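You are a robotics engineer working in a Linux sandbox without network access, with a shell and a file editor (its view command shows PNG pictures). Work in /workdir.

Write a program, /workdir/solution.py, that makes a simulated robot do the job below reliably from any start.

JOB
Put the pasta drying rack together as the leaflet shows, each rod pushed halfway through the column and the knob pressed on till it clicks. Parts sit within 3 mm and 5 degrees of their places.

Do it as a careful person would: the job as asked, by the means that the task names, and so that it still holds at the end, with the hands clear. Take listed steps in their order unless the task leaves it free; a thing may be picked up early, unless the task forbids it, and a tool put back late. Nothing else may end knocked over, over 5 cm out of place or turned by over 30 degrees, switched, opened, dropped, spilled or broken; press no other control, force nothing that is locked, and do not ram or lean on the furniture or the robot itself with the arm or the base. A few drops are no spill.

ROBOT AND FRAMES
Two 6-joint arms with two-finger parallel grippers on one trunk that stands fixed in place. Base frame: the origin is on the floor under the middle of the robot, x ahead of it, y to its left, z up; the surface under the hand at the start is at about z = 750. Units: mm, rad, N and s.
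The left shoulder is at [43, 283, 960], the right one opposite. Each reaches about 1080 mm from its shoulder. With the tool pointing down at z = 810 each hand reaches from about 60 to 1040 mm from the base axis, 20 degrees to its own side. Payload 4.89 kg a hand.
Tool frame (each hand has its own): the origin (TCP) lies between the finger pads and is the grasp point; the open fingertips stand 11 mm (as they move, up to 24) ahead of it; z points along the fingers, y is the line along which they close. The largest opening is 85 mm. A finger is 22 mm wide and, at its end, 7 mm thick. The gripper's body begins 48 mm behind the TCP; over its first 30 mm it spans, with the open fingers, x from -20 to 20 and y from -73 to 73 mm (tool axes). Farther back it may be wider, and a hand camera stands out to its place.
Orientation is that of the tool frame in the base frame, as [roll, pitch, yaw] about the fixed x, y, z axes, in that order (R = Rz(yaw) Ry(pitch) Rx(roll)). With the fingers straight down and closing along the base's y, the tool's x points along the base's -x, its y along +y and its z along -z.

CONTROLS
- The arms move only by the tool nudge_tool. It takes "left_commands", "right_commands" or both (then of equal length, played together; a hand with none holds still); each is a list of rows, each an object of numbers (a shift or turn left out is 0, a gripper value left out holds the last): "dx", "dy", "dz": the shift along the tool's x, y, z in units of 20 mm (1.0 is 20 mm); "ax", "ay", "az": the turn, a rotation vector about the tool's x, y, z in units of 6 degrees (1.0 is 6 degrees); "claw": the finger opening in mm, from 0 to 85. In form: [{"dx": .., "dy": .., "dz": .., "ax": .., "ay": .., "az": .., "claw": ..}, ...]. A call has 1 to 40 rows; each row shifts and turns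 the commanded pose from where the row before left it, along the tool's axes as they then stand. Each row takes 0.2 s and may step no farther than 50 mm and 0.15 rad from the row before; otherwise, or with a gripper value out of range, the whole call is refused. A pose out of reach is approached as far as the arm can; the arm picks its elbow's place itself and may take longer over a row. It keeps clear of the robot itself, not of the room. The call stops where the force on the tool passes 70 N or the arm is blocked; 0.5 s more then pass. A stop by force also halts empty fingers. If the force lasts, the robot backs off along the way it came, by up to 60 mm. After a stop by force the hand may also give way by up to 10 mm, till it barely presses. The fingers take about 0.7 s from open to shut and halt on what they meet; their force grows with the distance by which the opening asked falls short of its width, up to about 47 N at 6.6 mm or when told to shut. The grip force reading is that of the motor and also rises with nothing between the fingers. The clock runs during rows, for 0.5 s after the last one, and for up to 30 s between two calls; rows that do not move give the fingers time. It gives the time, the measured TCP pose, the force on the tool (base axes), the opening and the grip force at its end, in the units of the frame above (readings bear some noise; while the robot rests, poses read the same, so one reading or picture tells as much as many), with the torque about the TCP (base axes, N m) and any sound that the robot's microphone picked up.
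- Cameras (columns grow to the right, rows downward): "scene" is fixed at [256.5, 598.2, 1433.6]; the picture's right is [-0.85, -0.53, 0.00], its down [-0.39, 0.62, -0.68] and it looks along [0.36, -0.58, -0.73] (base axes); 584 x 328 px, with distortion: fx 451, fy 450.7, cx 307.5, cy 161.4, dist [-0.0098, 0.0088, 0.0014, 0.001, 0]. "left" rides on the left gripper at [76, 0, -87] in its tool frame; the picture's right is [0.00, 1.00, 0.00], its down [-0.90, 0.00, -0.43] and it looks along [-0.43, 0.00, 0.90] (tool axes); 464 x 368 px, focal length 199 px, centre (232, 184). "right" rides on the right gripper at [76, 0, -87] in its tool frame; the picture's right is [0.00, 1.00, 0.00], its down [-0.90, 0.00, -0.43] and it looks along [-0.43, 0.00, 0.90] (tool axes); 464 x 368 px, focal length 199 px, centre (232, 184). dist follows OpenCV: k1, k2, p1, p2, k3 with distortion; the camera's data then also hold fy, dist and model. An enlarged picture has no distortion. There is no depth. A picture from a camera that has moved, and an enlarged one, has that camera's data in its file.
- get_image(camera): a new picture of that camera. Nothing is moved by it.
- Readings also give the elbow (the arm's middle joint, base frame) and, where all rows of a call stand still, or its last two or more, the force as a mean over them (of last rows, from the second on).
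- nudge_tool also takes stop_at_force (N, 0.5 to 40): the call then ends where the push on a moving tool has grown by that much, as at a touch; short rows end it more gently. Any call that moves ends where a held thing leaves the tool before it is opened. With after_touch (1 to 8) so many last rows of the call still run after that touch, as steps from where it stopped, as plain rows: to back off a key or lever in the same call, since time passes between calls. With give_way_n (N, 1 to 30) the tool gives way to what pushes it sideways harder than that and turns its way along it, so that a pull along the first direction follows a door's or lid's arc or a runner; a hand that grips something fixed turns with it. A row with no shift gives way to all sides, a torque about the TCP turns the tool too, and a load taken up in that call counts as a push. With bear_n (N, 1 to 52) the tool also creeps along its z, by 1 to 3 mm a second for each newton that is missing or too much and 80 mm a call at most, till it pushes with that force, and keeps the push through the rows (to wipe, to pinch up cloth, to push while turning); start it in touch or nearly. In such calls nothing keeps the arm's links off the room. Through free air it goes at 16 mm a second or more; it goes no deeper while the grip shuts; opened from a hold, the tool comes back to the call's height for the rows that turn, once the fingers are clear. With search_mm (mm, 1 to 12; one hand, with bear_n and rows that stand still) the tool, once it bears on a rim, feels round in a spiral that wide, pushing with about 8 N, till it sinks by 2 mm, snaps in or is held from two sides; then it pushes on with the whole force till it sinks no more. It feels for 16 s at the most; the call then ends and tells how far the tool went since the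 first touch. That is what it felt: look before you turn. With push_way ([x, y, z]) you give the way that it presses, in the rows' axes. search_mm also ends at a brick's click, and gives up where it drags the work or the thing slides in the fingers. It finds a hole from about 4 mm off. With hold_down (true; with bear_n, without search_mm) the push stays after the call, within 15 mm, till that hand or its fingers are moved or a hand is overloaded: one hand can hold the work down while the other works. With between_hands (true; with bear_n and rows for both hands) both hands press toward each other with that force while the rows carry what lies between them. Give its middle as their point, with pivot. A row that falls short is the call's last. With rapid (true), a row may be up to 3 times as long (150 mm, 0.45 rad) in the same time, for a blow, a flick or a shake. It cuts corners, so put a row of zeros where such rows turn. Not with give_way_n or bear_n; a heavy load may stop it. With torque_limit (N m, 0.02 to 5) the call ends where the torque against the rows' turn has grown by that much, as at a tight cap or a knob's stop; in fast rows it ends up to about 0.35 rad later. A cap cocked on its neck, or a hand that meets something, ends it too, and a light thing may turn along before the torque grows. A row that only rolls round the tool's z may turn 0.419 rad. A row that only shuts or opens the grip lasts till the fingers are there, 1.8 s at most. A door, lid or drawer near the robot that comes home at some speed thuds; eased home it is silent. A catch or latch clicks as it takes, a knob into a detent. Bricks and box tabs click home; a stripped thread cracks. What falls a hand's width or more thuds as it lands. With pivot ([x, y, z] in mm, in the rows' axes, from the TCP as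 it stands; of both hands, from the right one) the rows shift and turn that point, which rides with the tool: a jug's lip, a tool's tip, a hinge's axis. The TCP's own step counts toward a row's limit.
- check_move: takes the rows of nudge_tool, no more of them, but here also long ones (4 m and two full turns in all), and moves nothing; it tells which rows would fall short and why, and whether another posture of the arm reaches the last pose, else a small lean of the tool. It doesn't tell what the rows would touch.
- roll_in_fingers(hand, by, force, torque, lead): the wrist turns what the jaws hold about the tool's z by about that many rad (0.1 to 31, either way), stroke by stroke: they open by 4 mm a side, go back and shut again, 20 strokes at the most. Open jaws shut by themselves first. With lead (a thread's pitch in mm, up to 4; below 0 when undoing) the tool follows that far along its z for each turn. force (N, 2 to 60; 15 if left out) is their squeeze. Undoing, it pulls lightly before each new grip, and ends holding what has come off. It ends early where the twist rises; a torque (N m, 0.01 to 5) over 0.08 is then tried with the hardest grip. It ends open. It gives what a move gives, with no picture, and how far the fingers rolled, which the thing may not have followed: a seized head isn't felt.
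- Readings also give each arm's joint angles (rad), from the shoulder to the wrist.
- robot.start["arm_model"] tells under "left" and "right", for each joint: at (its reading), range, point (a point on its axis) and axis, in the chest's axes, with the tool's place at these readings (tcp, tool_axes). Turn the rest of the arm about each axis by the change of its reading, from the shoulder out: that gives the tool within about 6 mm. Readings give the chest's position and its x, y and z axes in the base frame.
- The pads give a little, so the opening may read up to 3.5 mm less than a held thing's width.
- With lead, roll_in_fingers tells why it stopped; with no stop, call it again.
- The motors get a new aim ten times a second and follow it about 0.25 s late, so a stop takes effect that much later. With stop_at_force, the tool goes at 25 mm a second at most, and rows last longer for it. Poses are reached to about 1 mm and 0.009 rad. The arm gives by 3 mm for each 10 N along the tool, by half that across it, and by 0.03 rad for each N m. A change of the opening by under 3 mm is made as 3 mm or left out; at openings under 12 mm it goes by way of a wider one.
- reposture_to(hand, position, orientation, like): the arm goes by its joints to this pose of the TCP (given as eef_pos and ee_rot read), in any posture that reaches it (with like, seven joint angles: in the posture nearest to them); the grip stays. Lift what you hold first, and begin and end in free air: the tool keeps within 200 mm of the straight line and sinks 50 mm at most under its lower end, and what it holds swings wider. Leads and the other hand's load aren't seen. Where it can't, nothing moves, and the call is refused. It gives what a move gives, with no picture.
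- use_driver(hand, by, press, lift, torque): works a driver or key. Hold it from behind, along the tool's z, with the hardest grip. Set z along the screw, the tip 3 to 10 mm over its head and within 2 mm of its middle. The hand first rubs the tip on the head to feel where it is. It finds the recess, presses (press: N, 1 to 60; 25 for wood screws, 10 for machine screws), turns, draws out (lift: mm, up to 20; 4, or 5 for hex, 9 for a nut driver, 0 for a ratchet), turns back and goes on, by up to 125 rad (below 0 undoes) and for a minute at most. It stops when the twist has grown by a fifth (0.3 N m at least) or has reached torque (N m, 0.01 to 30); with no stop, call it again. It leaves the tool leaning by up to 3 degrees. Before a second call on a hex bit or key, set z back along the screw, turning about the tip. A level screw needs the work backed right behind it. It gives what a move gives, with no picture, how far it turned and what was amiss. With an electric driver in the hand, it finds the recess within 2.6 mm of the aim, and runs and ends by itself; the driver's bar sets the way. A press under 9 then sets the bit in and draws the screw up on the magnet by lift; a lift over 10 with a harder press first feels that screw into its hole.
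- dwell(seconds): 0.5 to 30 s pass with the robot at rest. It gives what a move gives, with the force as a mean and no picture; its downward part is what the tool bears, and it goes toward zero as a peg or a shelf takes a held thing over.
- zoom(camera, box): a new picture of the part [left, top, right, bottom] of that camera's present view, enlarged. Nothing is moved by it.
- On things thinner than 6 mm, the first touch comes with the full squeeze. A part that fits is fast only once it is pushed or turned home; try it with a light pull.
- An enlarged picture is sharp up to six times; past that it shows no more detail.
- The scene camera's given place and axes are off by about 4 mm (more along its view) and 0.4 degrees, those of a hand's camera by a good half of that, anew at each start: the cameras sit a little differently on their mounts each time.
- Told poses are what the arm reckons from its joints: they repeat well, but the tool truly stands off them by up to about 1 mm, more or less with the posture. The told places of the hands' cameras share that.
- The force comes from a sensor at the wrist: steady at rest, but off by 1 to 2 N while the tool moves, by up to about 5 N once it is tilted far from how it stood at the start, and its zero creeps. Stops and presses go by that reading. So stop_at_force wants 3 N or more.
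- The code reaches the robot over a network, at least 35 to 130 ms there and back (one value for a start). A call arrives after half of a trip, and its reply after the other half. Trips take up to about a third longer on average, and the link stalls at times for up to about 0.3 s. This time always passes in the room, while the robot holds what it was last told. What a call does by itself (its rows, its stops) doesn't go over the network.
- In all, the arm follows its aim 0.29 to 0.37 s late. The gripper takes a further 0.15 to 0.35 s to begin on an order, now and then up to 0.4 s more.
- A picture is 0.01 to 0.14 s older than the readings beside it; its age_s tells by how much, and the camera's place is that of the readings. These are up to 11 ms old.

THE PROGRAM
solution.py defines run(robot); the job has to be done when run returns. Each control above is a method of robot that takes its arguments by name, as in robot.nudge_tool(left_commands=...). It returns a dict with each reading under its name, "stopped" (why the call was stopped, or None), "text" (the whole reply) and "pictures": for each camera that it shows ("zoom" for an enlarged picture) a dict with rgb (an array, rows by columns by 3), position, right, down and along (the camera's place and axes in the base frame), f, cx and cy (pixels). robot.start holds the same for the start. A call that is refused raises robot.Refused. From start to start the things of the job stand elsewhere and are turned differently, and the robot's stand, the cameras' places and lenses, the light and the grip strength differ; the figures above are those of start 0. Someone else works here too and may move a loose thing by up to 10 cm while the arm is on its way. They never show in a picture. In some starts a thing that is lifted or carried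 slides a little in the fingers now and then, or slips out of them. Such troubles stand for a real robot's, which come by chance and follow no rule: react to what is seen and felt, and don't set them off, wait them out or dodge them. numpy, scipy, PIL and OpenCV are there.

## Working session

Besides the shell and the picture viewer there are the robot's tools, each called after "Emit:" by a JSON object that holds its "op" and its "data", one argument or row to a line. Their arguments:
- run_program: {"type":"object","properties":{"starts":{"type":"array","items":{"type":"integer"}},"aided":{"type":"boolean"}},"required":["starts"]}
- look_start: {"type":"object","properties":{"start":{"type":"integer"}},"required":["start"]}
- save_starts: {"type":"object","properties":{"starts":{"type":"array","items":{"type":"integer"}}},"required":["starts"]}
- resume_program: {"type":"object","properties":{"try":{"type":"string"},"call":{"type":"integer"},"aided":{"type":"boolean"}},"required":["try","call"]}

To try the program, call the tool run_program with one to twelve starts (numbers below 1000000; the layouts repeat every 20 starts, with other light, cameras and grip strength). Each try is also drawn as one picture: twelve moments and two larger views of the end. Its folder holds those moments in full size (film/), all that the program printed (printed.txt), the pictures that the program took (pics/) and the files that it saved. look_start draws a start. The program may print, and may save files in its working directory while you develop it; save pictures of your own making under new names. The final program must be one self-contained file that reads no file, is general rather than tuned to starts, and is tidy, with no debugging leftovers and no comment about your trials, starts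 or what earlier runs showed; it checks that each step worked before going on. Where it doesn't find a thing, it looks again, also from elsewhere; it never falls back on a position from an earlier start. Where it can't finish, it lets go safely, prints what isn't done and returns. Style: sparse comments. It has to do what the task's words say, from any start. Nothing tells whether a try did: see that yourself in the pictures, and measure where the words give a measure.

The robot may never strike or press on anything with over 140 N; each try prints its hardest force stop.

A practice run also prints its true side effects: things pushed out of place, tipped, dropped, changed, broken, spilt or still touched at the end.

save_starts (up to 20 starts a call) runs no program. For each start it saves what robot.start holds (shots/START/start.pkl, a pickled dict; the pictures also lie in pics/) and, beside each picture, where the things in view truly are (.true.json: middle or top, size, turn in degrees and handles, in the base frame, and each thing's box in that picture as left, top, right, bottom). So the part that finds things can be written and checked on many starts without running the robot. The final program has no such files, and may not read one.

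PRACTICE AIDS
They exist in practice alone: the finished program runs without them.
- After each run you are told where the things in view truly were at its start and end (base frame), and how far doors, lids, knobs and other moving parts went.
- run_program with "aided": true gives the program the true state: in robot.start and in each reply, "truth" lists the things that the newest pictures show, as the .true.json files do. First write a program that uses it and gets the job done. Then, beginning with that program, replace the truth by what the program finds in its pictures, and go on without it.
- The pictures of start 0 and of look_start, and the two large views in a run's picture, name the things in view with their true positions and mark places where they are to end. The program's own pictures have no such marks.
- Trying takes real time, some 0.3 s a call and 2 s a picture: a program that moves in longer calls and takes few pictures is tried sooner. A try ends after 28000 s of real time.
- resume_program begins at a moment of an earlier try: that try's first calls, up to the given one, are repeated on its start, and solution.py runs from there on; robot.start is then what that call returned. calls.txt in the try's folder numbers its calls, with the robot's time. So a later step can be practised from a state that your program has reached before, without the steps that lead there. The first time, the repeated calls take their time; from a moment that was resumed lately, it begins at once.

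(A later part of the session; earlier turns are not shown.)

```bash
cd /workdir/dev && sed -n 265,650p m5_job.py
```

```text
# ---------------------------------------------------------------- the job

COLUMN_TRIES = sorted(product([0 * Z] + [3 * heading(bearing) for bearing in circle(6)], rad([0, 2.2, -2.2])),
                      key=lambda change: 2 * change[0].any() + change[1].any())
ROD_GRIPS, LAST_STROKE, STAND_OFF = (0, 30, 60, 80, 100, 120, 135), 60.0, ROD_HALF + COLUMN_RADIUS + 30
ROD_LEAN, ROD_DROOP, ROD_SKEW = rad(30), rad(2.1), rad(-8) * Z
SWINGS, KNOB_BERTH = range(-36, 37, 12), 205.0


def lowest_price(options):
    return min((price for price, _ in options), default=np.inf)


def astride(way, lean, roll):
    """Tool axes for a grasp across something that lies along that way, with the wrist leaning that way."""
    return frame(way, Z) @ rot(Z * roll) @ frame(-np.cos(lean) * X - np.sin(lean) * Z, -Z)


def grasp_at(point, R, width, room, depth):
    """Tool pose with that point between the pads, drawn back till the fingertips stay within the room below it."""
    corner = 11 * abs(R[2, 0]) + (width / 2 + 12) * abs(R[2, 1])
    return Pose(point, R).back(max(depth, fingertip(width) - (room - corner) / -R[2, 2]))


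def grip_along(held):
    return held.inv()(15 * Z)[2]


def find_swung_rod(hand, view):
    """The camera is in the way of a long tail that swings up; a short tail is too light to swing down."""
    grip, before = hand.pose.back(-12), hand.pose @ hand.held
    swings = rad(np.arange(-72, 13, 12) if grip_along(hand.held) > -15 else np.arange(0, 49, 12))
    rod, _ = best(fit([view], rod_sides, before.turned(swing * grip.y, grip.p), (5, 1.2, 5, 0.5, 7, 0.5), grip, 600)
                  for swing in swings)
    middle = find_rings(view, rod)
    return rod if middle is None else Pose(middle, rod.R)


def regrip(hand, hole, offset):
    """Shuts the fingers on a rod in its hole and lifts its heavier end, since a drooping rod wedges."""
    hand.claw(0)
    if abs(offset) > 12:
        hand.slide(hand.aim.turned(ROD_DROOP * np.sign(offset) * np.cross(hole.z, Z), hole.p), feel=15)


class Job(Cell):
    def still_there(self, view, part, pose):
        """Ends and marks may not stand out from their background, so the sides alone will do on a second try."""
        match = search if self.doubt else fit
        return self.credible(match([view], part.outline, pose, (1.5, 1.5, 1.5, 0, 0, 0), count=300)[1], 0.3)

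    def take(self, hand, part, pose, views, choose_grasp, reach, spare=SPARE):
        def approach(hand):
            grasp = choose_grasp(hand, pose)
            hand.claw(part.width + spare)
            hand.travel(grasp.back(APPROACH))
            return grasp

        for _ in range(3):
            self.places[part.name] = pose(part.middle)
            hand, grasp = self.with_either(hand, approach)
            near = hand.zoom(pose.p, 35) if part is KNOB else hand.look()
            pivot = Pose(grasp.p, frame(Z, np.cross(grasp.y, Z)))
            planned, pose = pose, fit(views + [near], part.outline, pose, reach, pivot)[0]
            if not self.still_there(near, part, pose):
                raise Trouble(f"the {part.name} is not where it was")
            if pose.apart(planned) < 8:
                break
        else:
            raise Trouble(f"the {part.name} does not lie still")
        grasp = pose @ planned.inv() @ grasp
        hand.slide(grasp.back(40))
        if not hand.slide(hand.aim + (grasp.p - hand.pose.p), feel=6) and norm(hand.pose.p - grasp.p) > 3:
            raise Trouble(f"the fingers met something beside the {part.name}")
        hand.claw(0)
        if not hand.grips(part):
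            raise Trouble(f"the fingers missed the {part.name}")
        hand.part, hand.held, hand.source = part, hand.pose.inv() @ pose, (hand.pose, pose(part.middle))
        self.dropped.discard(part)
        hand.haven = hand.aim + LIFT
        hand.slide(hand.haven, 9)

    def fetch(self, hand, part, study, choose_grasp, reach):
        """Picks up a rod or the column. One that lies too awkwardly for that is laid out in the open instead."""
        pose, views = self.locate(part, hand, study)
        try:
            self.take(hand, part, pose, views, choose_grasp, reach)
        except Cramped:
            self.take(hand, part, pose, views, partial(self.any_grasp, part), reach, SPARE / 2)
            self.lay_out(self.carrier)
            raise

    def any_grasp(self, part, hand, pose):
        things, shape, options = hand.obstacles(), gripper_balls(part.width + SPARE / 2), []
        alongs = np.linspace(-0.45, 0.45, 9) * part.bar[1]
        for along, side, lean, roll in product(alongs, (1, -1), rad([0, 25, -25, 50, -50]), rad([0, 20, -20])):
            point = pose(part.middle + along * Z)
            grasp = grasp_at(point, astride(side * pose.z, lean, roll), part.width, part.width / 2 - 1, 9)
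            if grasp.inv()(point)[2] < fingertip(part.width) + 1:
                price = hand.cost([grasp.back(APPROACH), grasp + 2 * Z, grasp + LIFT], shape, things)
                options.append((price + hand.detour(grasp) + abs(along) / 50 + abs(lean) + 2 * abs(roll), grasp))
        return self.cheapest(options, f"to grasp the {part.name}")

    def roomy_spots(self, hand, near, things):
        room = np.min([thing.distance(self.bare) for thing in things if thing is not self.things["table"]], axis=0)
        price = (norm(self.bare - near, axis=1) + np.abs(norm(self.bare - hand.arm.base, axis=1) - 600)
                 + 600 * self.fall_risk(self.bare) - 4 * np.minimum(room, 150))
        usable = (room > 70) & (norm(self.bare - self.rack.p, axis=1) > KNOB_BERTH + 30)
        return self.bare[usable][np.argsort(price[usable])][:16:5]

    def lay_out(self, hand):
        part, things, options = hand.part, hand.obstacles(), []
        pose = hand.pose @ hand.held
        grip = Pose(pose(part.middle), frame(pose.z, Z)).inv() @ hand.pose
        for spot, bearing in product(self.roomy_spots(hand, pose.p, things), circle(12)):
            tool = Pose(spot + part.width / 2 * Z, frame(heading(bearing), Z)) @ grip
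            price = hand.cost([tool + LIFT, tool + 4 * Z, tool.back(APPROACH)], hand.shape(), things)
            options.append((price + hand.detour(tool) + abs(wrap(bearing)), tool))
        self.set_down(hand, self.cheapest(options, f"to lay the {part.name} down"))
        self.dropped.add(part)

    def set_down(self, hand, tool, lead_in=()):
        part, descent = hand.part, [*lead_in, tool + 15 * Z]
        self.places[part.name] = tool(hand.held(part.middle))
        hand.travel(descent[0] + 40 * Z)
        hand.play(line(hand.aim, descent[0], 5) + descent[1:], stop_at_force=15)
        hand.slide(tool + -1.5 * Z, 2.5, feel=4)
        hand.release(part)

    def lay_back(self, hand):
        """A long part that has swung is lowered in an arc about its low end, so that this end shoves nothing."""
        tool, middle = hand.source
        ends = hand.part.solid(tool @ hand.held).ends - tool(12 * Z)
        low = ends[ends[:, 2].argmin()]
        way, length, slope = unit(low * [1, 1, 0]), norm(low), between(low, Z) - np.pi / 2
        slid = length - norm(ends[1] - ends[0]) / 2 - (middle - tool(12 * Z)) @ way
        tool += -slid / 2 * way
        arc = [tool + (length * (1 - np.cos(angle)) * way + (length * np.sin(angle) - 20) * Z)
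               for angle in np.arange(slope + 0.25, 35 / length, -0.04)]
        if arc and hand.cost(arc, hand.part.open_jaws, hand.obstacles(skip=("rod",))) == np.inf:
            arc = [tool + length * Z]
        self.set_down(hand, tool, arc)

    def firmness(self):
        return min(13 + 15 * self.doubt, 30)

    def measure_held(self, hand, views, play, swings=SWINGS):
        pose, quality = hand.find_held(views, hand.part.outline, play, swings)
        hand.held = hand.pose.inv() @ pose
        if not self.credible(quality, 0.3):
            self.put_back()
            raise Trouble("a part has shifted in the fingers")
        return pose

    # -------- column

    def column_seats(self, hand, held):
        things = hand.obstacles(skip=("arm", "foot", "table"))
        for turn in (0, np.pi):
            seat = self.rack.turned(Z * turn, self.rack.p)
            tool = seat @ held.inv()
            yield (hand.cost([tool + 60 * Z, tool], hand.shape(COLUMN, held), things)
                   + hand.cost([tool.back(APPROACH)], gripper_balls(60), things)), seat

    def column_grasp(self, hand, column):
        things, options = hand.obstacles(), []
        leans, rolls = rad([30, 42, 18]), rad([0, 15, -15, 30, -30])
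        for along, lean, roll, room in product((90, 75, 102, 62), leans, rolls, (22, 15)):
            grasp = grasp_at(column(along * Z), astride(column.z, lean, roll), COLUMN.width, room, 5)
            depth = grasp.inv()(column(along * Z))[2]
            price = hand.cost([grasp.back(APPROACH), grasp], COLUMN.open_jaws, things)
            if price < np.inf and depth < 16:
                price += abs(along - 90) / 60 + abs(lean - rad(30)) + abs(roll) + depth / 10
                options.append((price + lowest_price(self.column_seats(hand, grasp.inv() @ column)), grasp))
        return self.cheapest(options, "to grasp the column")

    def insert_column(self):
        if not self.carrier:
            self.fetch(self.left, COLUMN, self.study_column, self.column_grasp, (6, 6, 10, 1, 6, 1.5))
        hand, helper = self.carrier, self.carrier.other
        for _ in range(2):
            helper.park()
            seat = self.cheapest(self.column_seats(hand, hand.held), "to stand the column up")
            hand.travel((seat + LIFT) @ hand.held.inv())
            across = azimuth(hand.pose.y) + rad([0, 25, -25, 45, -45, 180, 155, 205, 135, 225])
            helper.peer(seat(90 * Z), 300, (60, 50, 40), across)
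            views = [helper.look(), hand.look()]
            column = self.measure_held(hand, views, 3)
            if column.apart(seat + LIFT) < 25:
                break
        for view in views:
            view.blockers["held"] = COLUMN.at(column)
        foot, quality = fit(views, foot_outline, seat, (6, 6, 0, 0, 0, 3))
        if not self.credible(quality, 0.5):
            raise Trouble("the foot is not where it was")
        seat = seat.toward(foot, 0.5 if foot.apart(seat) < 4.5 else 1)
        self.place_rack(seat)
        with suppress(Lost):
            for shift, twist in COLUMN_TRIES:
                above = seat.turned(Z * twist, seat.p) + (shift + (TENON + 6) * Z)
                hand.slide(above @ hand.held.inv())
                hand.bring(hand.held(-TENON * Z), above(-TENON * Z))
                hand.haven = hand.aim
                hand.slide(hand.aim + -(TENON + 18) * Z, 2.5, feel=self.firmness() + 10)
                if hand.pose(hand.held.p)[2] < seat.p[2] + TENON / 2:
                    break
                hand.slide(hand.haven)
            else:
                raise Trouble("the column does not go into the foot")
        self.note_fitted("column", COLUMN, Pose())
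        hand.release(COLUMN)

    def stand_column(self):
        def seated(hand):
            view = hand.zoom([self.rack.p, self.rack(COLUMN_TOP * Z)], 30)
            column, quality = self.find_column(view, (8, 8, 8, 2, 2, 3), count=6000)
            return column if quality > 0.4 else None

        if "column" not in self.fitted:
            self.insert_column()
        column = self.inspect("column", self.rack([20 * Z, 240 * Z]), circle(12), seated)
        self.place_rack(Pose(self.rack.p, frame(Z, column.x)))
        self.right.park()
        if column.p[2] > self.rack.p[2] + 6:
            raise Trouble("the column is not fully down")

    # -------- rods

    def rod_grasp(self, hand, rod):
        things, options = hand.obstacles(), []
        for behind, side, roll, room in product(ROD_GRIPS, (1, -1), rad([0, 10, -10, 20, -20]), (15, 9, 4)):
            point = rod(-side * behind * Z)
            grasp = grasp_at(point, astride(side * rod.z, -ROD_LEAN, roll), ROD.width, room, 12)
            depth = grasp.inv()(point)[2]
            if depth < fingertip(ROD.width) + 3:
                poses = [grasp.back(APPROACH), grasp + 2 * Z, grasp + LIFT]
                price = behind / 50 + 2 * abs(roll) + depth / 8 + hand.detour(grasp)
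                options.append((price + hand.cost(poses, ROD.open_jaws, things), grasp))
        return self.cheapest(options, "to grasp the rod")

    def with_pinch(self, hand, pushes, k):
        """Picks one of the pushes, given as (price, choice, tool poses), and steadies the column clear of it."""
        holder = hand.other
        pushes = [(price, choice, hand.bulk(poses, ROD.open_jaws))
                  for price, choice, poses in sorted(pushes, key=lambda push: push[0])[:14] if price < np.inf]
        things = holder.obstacles(skip=("arm", "fitted column", "fitted knob")) + [ROD.solid(self.rack @ HOLES[k])]
        pinches, options = [holder.pinch] if holder.pinch else [], []
        for slant, bearing, side in product(rad([35, 20, 50]), circle(18), (1, -1)):
            R = frame(-slanted(slant, bearing), side * heading(bearing))
            pinches.append(Pose((COLUMN_TOP - 6) * Z - R @ [3 * side, 0, fingertip(COLUMN.width) - 5], R))
        for pinch in pinches:
            tool = self.rack @ pinch
            price = holder.cost([tool.back(APPROACH), tool], gripper_balls(50), things)
            if price < np.inf:
                price += 0.6 * (pinch is not holder.pinch) + 0.5 * (pinch.x[2] > 0)
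                price += abs(between(pinch.z, -Z) - rad(35))
                bulk = holder.bulk([tool], gripper_balls(COLUMN.width))
                for push_price, choice, swept in pushes:
                    gap = (swept.distance(bulk.centres) - 1.5 * bulk.radii).min()
                    if gap > 5:
                        options.append((price + push_price + 2 * np.exp(-gap / 15), (choice, pinch)))
        choice, pinch = self.cheapest(options, "to push the rod in")
        if pinch is not holder.pinch:
            self.steady(holder, pinch)
        return choice

    def steady(self, holder, pinch):
        """Pinches the column's top: it has play in the foot, and a rod would wedge if it tipped."""
        self.unsteady()
        holder.claw(50)
        holder.travel((self.rack @ pinch).back(APPROACH))
        column, quality = self.find_column(holder.look(), (8, 8, 1, 0, 0, 1))
        if not self.credible(quality, 0.38):
            raise Trouble("the column is not where it was")
        if norm(column.p - self.rack.p) > 2.5:
            self.place_rack(self.rack + (column.p - self.rack.p) * [1, 1, 0])
        tool = column @ pinch
        holder.slide(tool.back(28))
        if not holder.slide(holder.aim + (tool.p - holder.pose.p), feel=8):
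            raise Trouble("the fingers met the column's top")
        holder.pinch = pinch
        holder.claw(0)
        if abs(holder.opening - COLUMN.width) > 4:
            raise Trouble("the column's top is not in the fingers")

    def fetch_rod(self):
        if self.right.pinch:
            self.unsteady()
        self.fetch(self.right, ROD, self.study_rod, self.rod_grasp, (6, 6, 12, 0, 8, 1.5))
        hand = self.carrier
        way = hand.held.z * -np.sign(hand.held.z[0])
        hand.held = Pose(hand.held.p * [1, 0, 1], frame(way * [1, 0, 1], -Z))
        if self.tray:
            self.places["rod"] = self.tray.p

    def rod_pushes(self, hand, k):
        things = hand.obstacles(skip=("arm", "fitted column"))
        stages = np.linspace(STAND_OFF + 5, max(LAST_STROKE + grip_along(hand.held), 0), 4)
        for flip, roll in product((0, np.pi), rad([0, 15, -15, 30, -30, 45, -45])):
            hole = HOLES[k] @ Pose(R=rot(X * flip) @ rot(Z * roll))
            rods = [(self.rack @ hole).back(d) for d in stages]
            poses = [rod @ hand.held.inv() for rod in [rods[0].turned(ROD_SKEW, rods[0].p)] + rods]
            leaving = [poses[-1], poses[-1].back(APPROACH)]
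            price = hand.cost(poses, hand.shape(), things) + hand.cost(leaving, ROD.open_jaws, things)
            yield price + abs(roll) + 2.5 * self.fall_risk(poses[0](hand.held.p)), hole, poses + leaving[1:]

    def measure_rod(self, hand, close_ups):
        """The held rod's tail shows best in the plain picture, its tip in the enlarged ones."""
        plain, before, results = hand.look(), hand.pose @ hand.held, []
        grip, nearest = before(grip_along(hand.held) * Z), max(grip_along(hand.held) - 90, -ROD_HALF)
        for swings in ([], [0]):
            rod, _ = hand.find_held([plain], rod_tail, 0, swings)
            slid = before.inv()(rod.p)[2]
            end = rod((nearest - slid * (abs(slid) < 2.5)) * Z)
            tail = Pose(end, frame(grip - end - ((grip - end) @ hand.pose.y) * hand.pose.y, -hand.pose.z))
            guesses = [tail.turned(pitch * tail.y, end).back(nearest) for pitch in rad([0, 2, -2, 4, -4])]
            rod, score = best(search(close_ups, ringed_outline, guess, (0, 0.5, 0, 0.6, 1.5, 0), tail, 800)
                              for guess in guesses)
            rod, _ = fit(close_ups, ringed_outline, rod, (0, 0.5, 0, 0.3, 0.5, 0), tail, 300)
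            results.append((rod, (score + support(close_ups, rod_outline, rod)) / 2 - 0.05 * len(swings)))
        rod, quality = best(results)
        if not self.credible(quality, 0.55) or abs(np.arcsin(rod.z @ hand.pose.z) - ROD_LEAN) > rad(8):
            hand.held = hand.pose.inv() @ find_swung_rod(hand, plain)
            self.put_back()
            raise Trouble("the rod has swung in the fingers")
        hand.held = hand.pose.inv() @ rod
        return rod

    def push_rod(self, hand, seat):
        """A rod is carried at its balance point if possible, so the fingers move back along it for the last stroke."""
        def advance(short):
            return hand.slide(hand.aim + (seat.p - hand.pose(hand.held(short * Z))), feel=self.firmness())

        if not (advance(125) and advance(LAST_STROKE)):
            if hand.slide(hand.haven, feel=25):
                raise Trouble("the rod does not slide through")
            return
        rod, lacking, free = hand.pose @ hand.held, LAST_STROKE + grip_along(hand.held), True
        if lacking > 5:
            hand.claw(ROD.width + SPARE)
            free = hand.slide(hand.aim + -lacking * seat.z, feel=8)
            if free:
                regrip(hand, seat, -LAST_STROKE)
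            hand.held = hand.pose.inv() @ rod
        if free and advance(0):
            hand.bring(hand.held.p, seat.p, seat.z)

    def insert_rod(self, k):
        if not self.carrier:
            self.fetch_rod()
        hand = self.carrier
        hole = self.with_pinch(hand, self.rod_pushes(hand, k), k)
        start = self.rack @ hole @ Pose([-7, 0, -STAND_OFF])  # a little low, so that the tip does not hide the hole
        hand.travel(start.turned(ROD_SKEW, start.p) @ hand.held.inv())
        beside_column = hand.enlarged(hand.pose(hand.held(ROD_HALF * Z)), 25)
        hand.slide(start @ hand.held.inv())
        close = hand.zoom([start(ROD_HALF * Z), (self.rack @ hole).p], 25)
        rod = self.measure_rod(hand, [hand.view(beside_column), close])
        close.blockers["held"] = ROD.at(rod)
        pivot = Pose((self.rack @ hole).p, frame(start.z, Z))
        column, quality = self.find_column(close, (2, 5, 2, 1.5, 0, 0), pivot=pivot)
        if not self.credible(quality, 0.38):
            raise Trouble("the hole is not where it should be")
        seat, tip = column @ hole, hand.held(ROD_HALF * Z)
        entry = seat.back(ROD_HALF + COLUMN_RADIUS + 6)
        hand.slide(entry @ hand.held.inv())
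        hand.bring(tip, entry(ROD_HALF * Z))
        hand.haven = hand.aim + -30 * seat.z
        with suppress(Lost):
            self.push_rod(hand, seat)
        offset = (self.rack @ HOLES[k]).inv()(hand.pose(hand.held.p))[2]
        self.note_fitted(f"rod {k + 1}", ROD, HOLES[k].back(-offset))
        hand.release(ROD)

    def rod_offset(self, k, hand):
        """How far the rod's middle lies from the column's, along the hole; None where it is not seen there."""
        name = f"rod {k + 1}"
        place, seen = self.fitted[name][1], False
        for margin in (70, 150):
            view = hand.zoom(self.rack([HOLES[k].p, place.p]), margin)
            column, quality = self.find_column(view, (5, 5, 3, 1, 1, 1), pivot=self.rack @ Pose(HOLES[k].p))
            hole = column @ HOLES[k]
            rod, rod_quality = fit([view.without(name)], rod_sides, column @ place, (2, 1, 0, 2.5, 2.5, 0), hole)
            middle = find_rings(view.without(name), rod)
            if min(quality, rod_quality) > 0.35 and middle is not None:
                return (crossing([view.camera.p, hole.p], [unit(middle - view.camera.p), hole.z]) - hole.p) @ hole.z
```

```bash
cd /workdir/dev && cat m3_vision.py; cat s1.py
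```

```text
# ---------------------------------------------------------------- seeing

def sample(image, uv):
    uv = np.clip(uv, -1e4, 1e4).astype(np.float32)
    return cv2.remap(image, uv[..., 0], uv[..., 1], cv2.INTER_LINEAR, borderValue=0)


def doubled(normal):
    nx, ny = normal.T
    return np.c_[nx * nx - ny * ny, 2 * nx * ny]


class View:
    """A hand camera's picture, placed by the tool's reading and the camera's measured mount."""

    def __init__(self, picture, tool, mount, opening, blockers=()):
        self.rgb = picture["rgb"].astype(np.float32)
        self.tone = cv2.GaussianBlur(16 * np.sqrt(self.rgb + 10), (0, 0), 0.7)
        self.size = np.array(self.rgb.shape[1::-1])
        self.f, self.centre = picture["f"], np.array([picture["cx"], picture["cy"]]) - 0.5
        self.tool, self.camera, self.opening, self.blockers = tool, tool @ mount, opening, dict(blockers)
        self.fields = {}

    def project(self, points):
        local = self.camera.inv()(points)
        return self.centre + self.f * local[..., :2] / np.maximum(local[..., 2:], 1.0)

    def rays(self, uv):
        flat = (np.asarray(uv, float) - self.centre) / self.f
        return unit(flat @ self.camera.R[:, :2].T + self.camera.z)

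    def on_level(self, uv, height):
        rays = self.rays(uv)
        return self.camera.p + rays * (height - self.camera.p[2]) / np.minimum(rays[..., 2:], -0.02)

    def pixels(self):
        return np.stack(np.meshgrid(*map(np.arange, self.size)), axis=-1)

    def scale(self, point):
        return self.f / max((point - self.camera.p) @ self.camera.z, 30.0)

    def sees(self, points):
        uv = self.project(points)
        seen = ((uv > 3) & (uv < self.size - 4)).all(-1)
        eye, local = self.tool.inv()(self.camera.p), self.tool.inv()(points)
        tip, inner = fingertip(self.opening), self.opening / 2
        for x in (12, 0, -11):
            share = (x - eye[0]) / np.minimum(local[..., 0] - eye[0], -1e-6)
            y, z = (eye[i] + share * (local[..., i] - eye[i]) for i in (1, 2))
            gap = np.interp(z, [-80, tip - 42, tip - 37], [7, inner + 2, inner - 0.3])
            outer = inner + np.interp(tip - z, [0, 16, 34, 46, 70], [9, 15, 17, 40, 62])
            seen &= ~((share < 1) & (z < tip + 1) & ((np.abs(y) > gap) & (np.abs(y) < outer) | (z < -46)))
        return seen

    def clear(self, points):
        seen, sight = self.sees(points), points - self.camera.p
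        for balls in self.blockers.values():
            centres = balls.centres - self.camera.p
            share = np.clip(sight @ centres.T / (sight ** 2).sum(1, keepdims=True), 0, 1)
            seen &= (norm(share[..., None] * sight[:, None] - centres, axis=2) > balls.radii + 1.5).all(1)
        return seen

    def unblocked(self):
        mask = np.ones(self.size[::-1], np.uint8)
        for balls in self.blockers.values():
            for centre, radius in zip(balls.centres, balls.radii):
                if (centre - self.camera.p) @ self.camera.z > 30:
                    cv2.circle(mask, tuple(map(int, self.project(centre))), int(radius * self.scale(centre)) + 2, 0, -1)
        return mask > 0

    def without(self, name):
        view = copy(self)
        view.blockers = {key: balls for key, balls in self.blockers.items() if key != name}
        return view

    def visible(self, outline, pose):
        rows = outline(pose.inv()(self.camera.p))
        return rows[self.clear(pose(rows[:, :3]))]

    def contour(self, rows, pose):
        uv = self.project(pose(rows[:, :3]))
        along = unit(self.project(pose(rows[:, :3] + 0.1 * rows[:, 3:6])) - uv)
        return uv, along[:, ::-1] * [1, -1]

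    def edge_field(self, blur):
        """Edge directions as doubled angles, so that clutter averages out when blurred."""
        if blur not in self.fields:
            gy, gx = np.gradient(self.tone, axis=(0, 1))
            xx, yy, xy = (gx * gx).sum(2), (gy * gy).sum(2), (gx * gy).sum(2)
            field = np.dstack([xx - yy, 2 * xy]) / (xx + yy + 50)[..., None]
            self.fields[blur] = cv2.GaussianBlur(field, (0, 0), blur) * np.float32(np.hypot(1, blur / 1.5))
        return self.fields[blur]

    def edges(self, uv, normal, span):
        steps = np.arange(-span - 1, span + 1.01, 0.5)
        across = uv[:, None] + steps[:, None] * normal[:, None]
        along = (normal[:, ::-1] * [1, -1])[:, None]
        shade = sum(sample(self.tone, np.clip(across + k * along, 0, self.size - 1)) for k in (-1, 0, 1)) / 3
        slope = norm(ndimage.gaussian_filter1d(shade, 1.2, axis=1, order=1, mode="nearest"), axis=2) * 2
        a, b, c = slope[:, :-2], slope[:, 1:-1], slope[:, 2:]
        peaks = np.where((b >= a) & (b > c) & (b > 2.5), b ** 0.7 * np.exp(-0.7 * (steps[1:-1] / span) ** 2), 0)
        peak = np.arange(len(uv)), peaks.argmax(1)
        offset = steps[1:-1][peak[1]] + np.clip(0.25 * (a - c)[peak] / np.minimum((a - 2 * b + c)[peak], -1e-6), -1, 1)
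        found = uv + offset[:, None] * normal
        grain = unit(sample(self.edge_field(1), found[None])[0])
        return found, (peaks[peak] > 0) & ((grain * doubled(normal)).sum(1) > 0.6)


class GripperView(View):
    def sees(self, points):
        return np.ones(points.shape[:-1], bool)


def best(results):
    return max(results, key=lambda result: result[1])


def scatter(guess, changes, points):
    turns = Rotation.from_rotvec(changes[:, 3:]).as_matrix()
    return guess(points @ turns.transpose(0, 2, 1) + changes[:, None, :3])


def evolve(score, reach, count):
    random = np.random.default_rng(0)
    changes = np.vstack([np.zeros(6), random.uniform(-1, 1, (count, 6)), random.normal(0, 0.2, (count // 4, 6))])
    for spread in (0.2, 0.1, 0.05, 0.025, 0.012):
        scores = score(changes * reach, spread) - 0.01 * (changes ** 2).sum(1)
        elite = changes[np.argsort(-scores)[:20]]
        changes = np.vstack([elite, np.repeat(elite, 20, 0) + random.normal(0, spread, (400, 6))])
    return elite[0] * reach, scores.max()


def search(views, outline, guess, reach, pivot=None, count=2000):
    """The pose within reach (mm and degrees, in the pivot's axes) whose outline lies best on edges."""
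    reach, pivot = np.r_[reach[:3], rad(reach[3:])], pivot or guess
    back, marks = pivot.inv() @ guess, []
    for view in views:
        rows = view.visible(outline, guess)
        if len(rows) > 5:
            wanted = doubled(view.contour(rows, guess)[1])
            telling = rows[:, 6] > 0
            weight = np.where(telling, 1 / max(telling.sum(), 25), 1 / max((~telling).sum(), 25))
            points = back(rows[:, :3])
            swing = norm(view.project(scatter(pivot, np.diag(reach), points)) - view.project(pivot(points)), axis=2)
            marks.append((view, points, wanted * (weight / weight.sum())[:, None], np.median(swing, axis=1).max()))

    def score(changes, spread):
        total = np.zeros(len(changes))
        for view, points, wanted, swing in marks:
            field = view.edge_field(int(np.clip(round(0.6 * spread * swing), 1, 4)))
            total += (sample(field, view.project(scatter(pivot, changes, points))) * wanted).sum((1, 2))
        return total / len(views)

    change, top = evolve(score, reach, count)
    return pivot.nudged(change) @ back, top


def fit(views, outline, guess, reach, pivot=None, count=2000):
    """Searches, then settles on the edges. Gives the pose and its support."""
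    pivot = pivot or guess
    back = pivot.inv() @ guess
    start = pivot.inv() @ search(views, outline, guess, reach, pivot, count)[0] @ back.inv()
    # Pictures from other postures than the last may be off by the arm's own error.
    slack = [0.6 * v.scale(pivot.p) if norm(v.camera.p - views[-1].camera.p) > 2 else 1e-3 for v in views]
    sigma = np.maximum(np.r_[np.array(reach[:3]) / 2, rad(reach[3:]) / 2, np.repeat(slack, 2)], 1e-6)
    x = np.r_[start.p, rotvec(start.R), np.zeros(2 * len(views))]

    def misses(x, marks):
        pose = pivot.nudged(x) @ back
        return [((view.project(pose(rows[:, :3])) + x[6 + 2 * i:8 + 2 * i] - found) * normal).sum(1) + 99 * ~seen
                for i, view, rows, found, normal, seen in marks]

    for span in (4.0, 2.5, 2.0):
        pose, marks = pivot.nudged(x) @ back, []
        for i, view in enumerate(views):
            rows = view.visible(outline, pose)
            if len(rows) < 8:
                return pose, 0.0
            uv, normal = view.contour(rows, pose)
            found, seen = view.edges(uv + x[6 + 2 * i:8 + 2 * i], normal, span)
            marks.append((i, view, rows, found, normal, seen))
        miss = np.concatenate(misses(x, marks))
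        slope = np.array([np.concatenate(misses(x + d, marks)) - miss for d in np.diag(sigma) * 0.01]).T * 100
        step = np.zeros(len(x))
        for _ in range(12):
            weight = 250 / max(len(miss), 60) / (1 + ((miss + slope @ step) / (0.35 * span)) ** 2) ** 2
            step = -np.linalg.solve((slope.T * weight) @ slope + np.eye(len(x)), (slope.T * weight) @ miss + x / sigma)
        x = x + step * sigma
    pose = pivot.nudged(x) @ back
    return pose, support(views, outline, pose, x[6:].reshape(-1, 2))


def support(views, outline, pose, shifts=(0, 0)):
    """The share of the outline that lies on edges: of its telling features or of its sides, whichever is less."""
    hits, telling = [], []
    for view, shift in zip(views, shifts):
        rows = view.visible(outline, pose)
        if len(rows) < 8:
            return 0.0
        uv, normal = view.contour(rows, pose)
        found, seen = view.edges(uv + shift, normal, 2.0)
        hits.append(seen & (norm(found - uv - shift, axis=1) < max(1.2, 0.5 * view.scale(pose.p))))
        telling.append(rows[:, 6] > 0)
    hits, telling = np.concatenate(hits), np.concatenate(telling)
    return float(min(hits[group].mean() for group in (telling, ~telling) if group.sum() > 3))


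def greenness(view):
    r, g, b = cv2.split(cv2.GaussianBlur(view.rgb, (0, 0), 1))
    return (g > 1.1 * r + 3) & (b > 0.9 * r) & (b < 1.25 * g)


def table_outline(views):
    points = []
    for view in views:
        ground = view.on_level(view.pixels(), TABLE)
        green = ndimage.binary_opening(greenness(view) & (norm(ground[..., :2], axis=-1) < 1500), iterations=3)
        labels, _ = ndimage.label(green)
        points.append(ground[green & (np.bincount(labels.ravel())[labels] > 2500)][::5, :2])
    points = np.vstack(points).astype(np.float32)
    if len(points) < 100:
        raise Trouble("the table is not in sight")
    return cv2.convexHull(points)[:, 0].astype(float)


def bare_spots(view):
    grid = np.array([(x, y, TABLE) for x in range(350, 900, 30) for y in range(-690, 700, 30)])
    around = grid[:, None] + [radius * heading(angle) for radius in (25, 50, 75) for angle in circle(16)]
    return grid[sample(greenness(view).astype(np.float32), view.project(around)).mean(1) > 0.95]


def depth_inside(polygon, points):
    sides = unit(np.roll(polygon, -1, 0) - polygon)
    inward = sides[:, ::-1] * [-1, 1]
    return (points[..., :2] @ inward.T - (polygon * inward).sum(1)).min(-1)


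def leaflet_border(margin):
    up, rows = unit(LEAFLET_SLOPE), np.linspace(0.05, 0.95, 12)[:, None]
    across = (2 * rows - 1) * LEAFLET_HALF * Y
    return np.stack([across - margin * up, rows * LEAFLET_SLOPE + (LEAFLET_HALF + margin) * Y,
                     rows * LEAFLET_SLOPE - (LEAFLET_HALF + margin) * Y, across + LEAFLET_SLOPE + margin * up])


def find_leaflet(views):
    guess = Pose([900, 0, TABLE])
    pale = []
    for view in views:
        rgb = cv2.medianBlur(view.rgb, 5)
        tint = np.ptp(rgb, axis=2) / (rgb.max(2) + 1)
        paper = np.clip((rgb.min(2) - 70) / 50, 0, 1) * np.clip((0.3 - tint) / 0.1, 0, 1) * ~greenness(view)
        pale.append(((paper - 0.5) * view.sees(view.camera.p + 400 * view.rays(view.pixels()))).astype(np.float32))

    def score(changes, spread):
        total = np.zeros(len(changes))
        for margin, weight in ((-50, 0.4), (-12, 0.6), (12, -1.0)):
            points = scatter(guess, changes, leaflet_border(margin).reshape(-1, 3))
            for view, paper in zip(views, pale):
                total += weight * sample(cv2.GaussianBlur(paper, (0, 0), 20 * spread + 1), view.project(points)).mean(1)
        return 4 * total / len(views)

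    change, top = evolve(score, np.array([250, 450, 0, 0, 0, 0.5]), 5000)
    return guess.nudged(change) if top > 1.2 else None


def find_bars(view, usable, height, length, width):
    """Pale rectangles that lie level at that height, best first, as (score, middle, direction)."""
    thin = width < 20
    shade = (view.rgb[..., 0] + view.rgb[..., 2]) / 2 if thin else view.rgb[..., 0]
    layers = np.dstack([np.where(usable, shade, 0), np.where(usable, shade, 255)]).astype(np.float32)
    cell = 2.0 if thin else 3.0
    inset, outset = (round(d / cell) for d in (max(width / 2 - 14, 0), width / 2 + 5 + width / 14))
    span = round(length / cell) | 1

    def scan(middle, half, yaw):
        axes = rot(Z * yaw)
        extent = np.ceil(np.abs(axes[:2, :2].T) @ half / cell).astype(int)
        corner = middle - cell * axes[:, :2] @ extent
        lens = np.array([[view.f, 0, view.centre[0]], [0, view.f, view.centre[1]], [0, 0, 1]])
        warp = lens @ view.camera.R.T @ np.c_[cell * axes[:, :2], corner - view.camera.p]
        inner, outer = cv2.split(cv2.warpPerspective(layers, warp, tuple(2 * extent + 1),
                                                     flags=cv2.INTER_LINEAR | cv2.WARP_INVERSE_MAP))
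        inner = cv2.dilate(inner, np.ones((3, 1))) if thin else cv2.erode(inner, np.ones((5, 3)))
        step = np.minimum(*(np.roll(inner, s * inset, 0) - np.roll(outer, s * outset, 0) for s in (-1, 1)))
        ridge = np.maximum(step, 0) ** 2 / (step ** 2 + 500)
        within, around = (cv2.blur(ridge, (n, 3), borderType=cv2.BORDER_CONSTANT) * n for n in (span, span + 30))
        score = (2 * within - around) / span
        rows, columns = np.nonzero((score > 0.3) & (score == cv2.dilate(score, np.ones((9, 41)))))
        return [(score[r, c], corner + cell * axes[:, :2] @ [c, r], yaw) for r, c in zip(rows, columns)]

    ground = view.on_level(view.pixels()[usable], height)
    if len(ground) < 100:
        return []
    low, high = ground.min(0), ground.max(0)
    coarse = rad(2.5 if thin else 5)
    hits = [hit for yaw in np.arange(0, np.pi, coarse) for hit in scan((low + high) / 2, (high - low)[:2] / 2 + 9, yaw)]
    bars = []
    for _, middle, yaw in sorted(hits, key=lambda hit: -hit[0]):
        if len(bars) < 9 and all(norm(np.cross(middle - m, d)) > width + 2 or norm(middle - m) > length / 2
                                 or abs(heading(yaw) @ d) < 0.97 for _, m, d in bars):
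            near = [hit for turn in np.linspace(-0.6, 0.6, 7) * coarse
                    for hit in scan(middle, np.full(2, length / 2 + 60), yaw + turn)
                    if norm(np.cross(hit[1] - middle, heading(yaw))) < 8]
            if near:
                score, middle, yaw = max(near, key=lambda hit: hit[0])
                bars.append((score, middle, heading(yaw)))
    return sorted(bars, key=lambda bar: -bar[0])


def red_blobs(view, usable):
    """Red patches as large as the knob, best first, as (score, place in the picture)."""
    r, g, b = cv2.split(cv2.GaussianBlur(view.rgb, (0, 0), 0.8))
    glaring = (r > 225) & (r > g + 25) & (np.abs(g - b) < 0.45 * (r - g))
    red = ((r > 1.6 * g + 8) & (np.abs(g - b) < 0.3 * (r - g)) | glaring) & usable
    blobs = []
    for contour in cv2.findContours(red.astype(np.uint8), cv2.RETR_EXTERNAL, cv2.CHAIN_APPROX_NONE)[0]:
        m = cv2.moments(cv2.convexHull(contour))
        if m["m00"] > 15:
            uv = np.array([m["m10"], m["m01"]]) / m["m00"]
            size = m["m00"] * (view.rays(uv) @ view.camera.z) / (850 * view.scale(view.on_level(uv, TABLE + 22)) ** 2)
            if 0.3 < size < 1.8:
                blobs.append((1 - abs(np.log(size)), uv))
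    return sorted(blobs, key=lambda blob: -blob[0])


def find_knob(views):
    """The knob's pose and its support, from two close pictures. It may stand, lie or be upside down."""
    blobs = [red_blobs(view, True) for view in views]
    if not all(blobs):
        return None, 0.0
    middle = crossing([view.camera.p for view in views], [view.rays(blob[0][1]) for view, blob in zip(views, blobs)])
    results = []
    for axis in [Z, -Z] + [slanted(*angles) for angles in product(rad([85, 115, 145]), circle(12))]:
        centre = np.maximum(middle + 2 * axis, [-np.inf, -np.inf, TABLE + knob_height(axis)])
        guess, play = Pose(centre, frame(axis, X + 0.1 * Z)), 15 if axis[:2].any() else 0
        results.append((*search(views, knob_outline, guess, (5, 5, 5, play, play, 0), count=600), play))
    likeliest = sorted(results, key=lambda result: -result[1])[:5]
    return best(fit(views, knob_outline, knob, (2, 2, 2, play, play, 0), count=800) for knob, _, play in likeliest)


def find_rings(view, rod):
    """The point midway between the two dark rings of a rod that lies along that line, or None."""
    step = 0.25
    along, gap = np.arange(-ROD_HALF, ROD_HALF, step), round(ROD_RINGS / step)
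    arc = ROD_RADIUS * np.array([heading(azimuth(rod.inv()(view.camera.p)) + a) for a in np.linspace(-0.8, 0.8, 13)])
    skin = rod(arc[:, None] + np.outer(along, Z))
    shade = sample(view.tone, view.project(skin)).mean((0, 2))
    dark = np.minimum(np.roll(shade, 6), np.roll(shade, -6)) - shade
    vote = np.where(view.clear(skin[6]), np.sqrt(np.maximum(dark, 3)) - 3, 0)
    score = ndimage.gaussian_filter1d(np.roll(vote, gap) + np.roll(vote, -gap), 1) - np.abs(along) / 150
    return rod(along[score.argmax()] * Z) if score.max() > 0.3 else None


def crossing(origins, rays):
    flats = [np.eye(3) - np.outer(ray, ray) for ray in rays]
    return np.linalg.solve(sum(flats), sum(flat @ origin for flat, origin in zip(flats, origins)))
from rp import *
from PIL import Image
def pic(f):
    j=json.load(open(f.replace('png','json')));return dict(rgb=np.array(Image.open(f).convert('RGB')),f=j['f'],cx=j['cx'],cy=j['cy'])
def mount_of(d,h):
    V=[GripperView(pic(f),Pose(),MOUNT,85) for f in sorted(glob.glob(d+'/pics/*_%s.png'%h))[:3]]
    seen,_=fit(V,gripper_outline,MOUNT,(5,5,9,.35,.35,.35),count=3000);return MOUNT@seen.inv()@MOUNT
HELD=Pose(12*Z,frame(np.array([-np.cos(ROD_LEAN),0,np.sin(ROD_LEAN)]),-Z))
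cases=[]
d='/workdir/runs/032_start89';m=mount_of(d,'right')
for n in (313,278): cases.append(('89:%d'%n,View(pic(d+'/pics/%d_right.png'%n),Pose(),m,9.6),HELD))
for r in ('028_start77','028_start45','028_start80','023_start78','023_start82','023_start83'):
    L=load(r);txt=open('/workdir/runs/'+r+'/dbg.txt').read().split('\n');last=None;ns=[]
    for l in txt:
        if 'find_held<measure_rod' in l: last=int(l.split()[1])
        if 'has swung' in l: ns.append(last)
    for n in ns:
        f=L['fits'][n-1];f=[g for g in L['fits'] if g['views'][0]['id']==f['views'][0]['id']][0];v=views_of(L,f)[0]
        cases.append((r[4:]+':%d'%n,v,v.tool.inv()@Pose(*f['guess'])))
def near_sides(eye):
    o=turned_outline(ROD_PROFILE,eye,2.);return o[(np.abs(o[:,2])<140)&(norm(o[:,:3]-eye,axis=1)<170)]
T=[]
for name,v,held in cases:
    grip=v.tool.back(-12);R=[]
    for sw in range(-72,73,12):
        g=(v.tool@held).turned(rad(sw)*grip.y,grip.p)
        P,q=fit([v],rod_sides,g,(5,1.2,5,0.5,7,0.5),grip,600);R.append((P,q,sw))
    P,q,_=best(R);ang=lambda P:np.degrees(rotvec(P.R@(v.tool@held).R.T)@grip.y)
    print(name,'along %.0f'%grip_along(held),'best %.0f q %.2f |'%(ang(P),q),' '.join('%d:%.2f'%(ang(P),q) for P,q,s in R))
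    im=v.rgb.astype(np.uint8).copy()
    for u in v.project(P(v.visible(rod_sides,P)[:,:3])): cv2.circle(im,(int(u[0]),int(u[1])),1,(0,80,255),-1)
    T.append(im[:,132:332])
Image.fromarray(np.hstack(T)).save('/workdir/pics/m.png')
```

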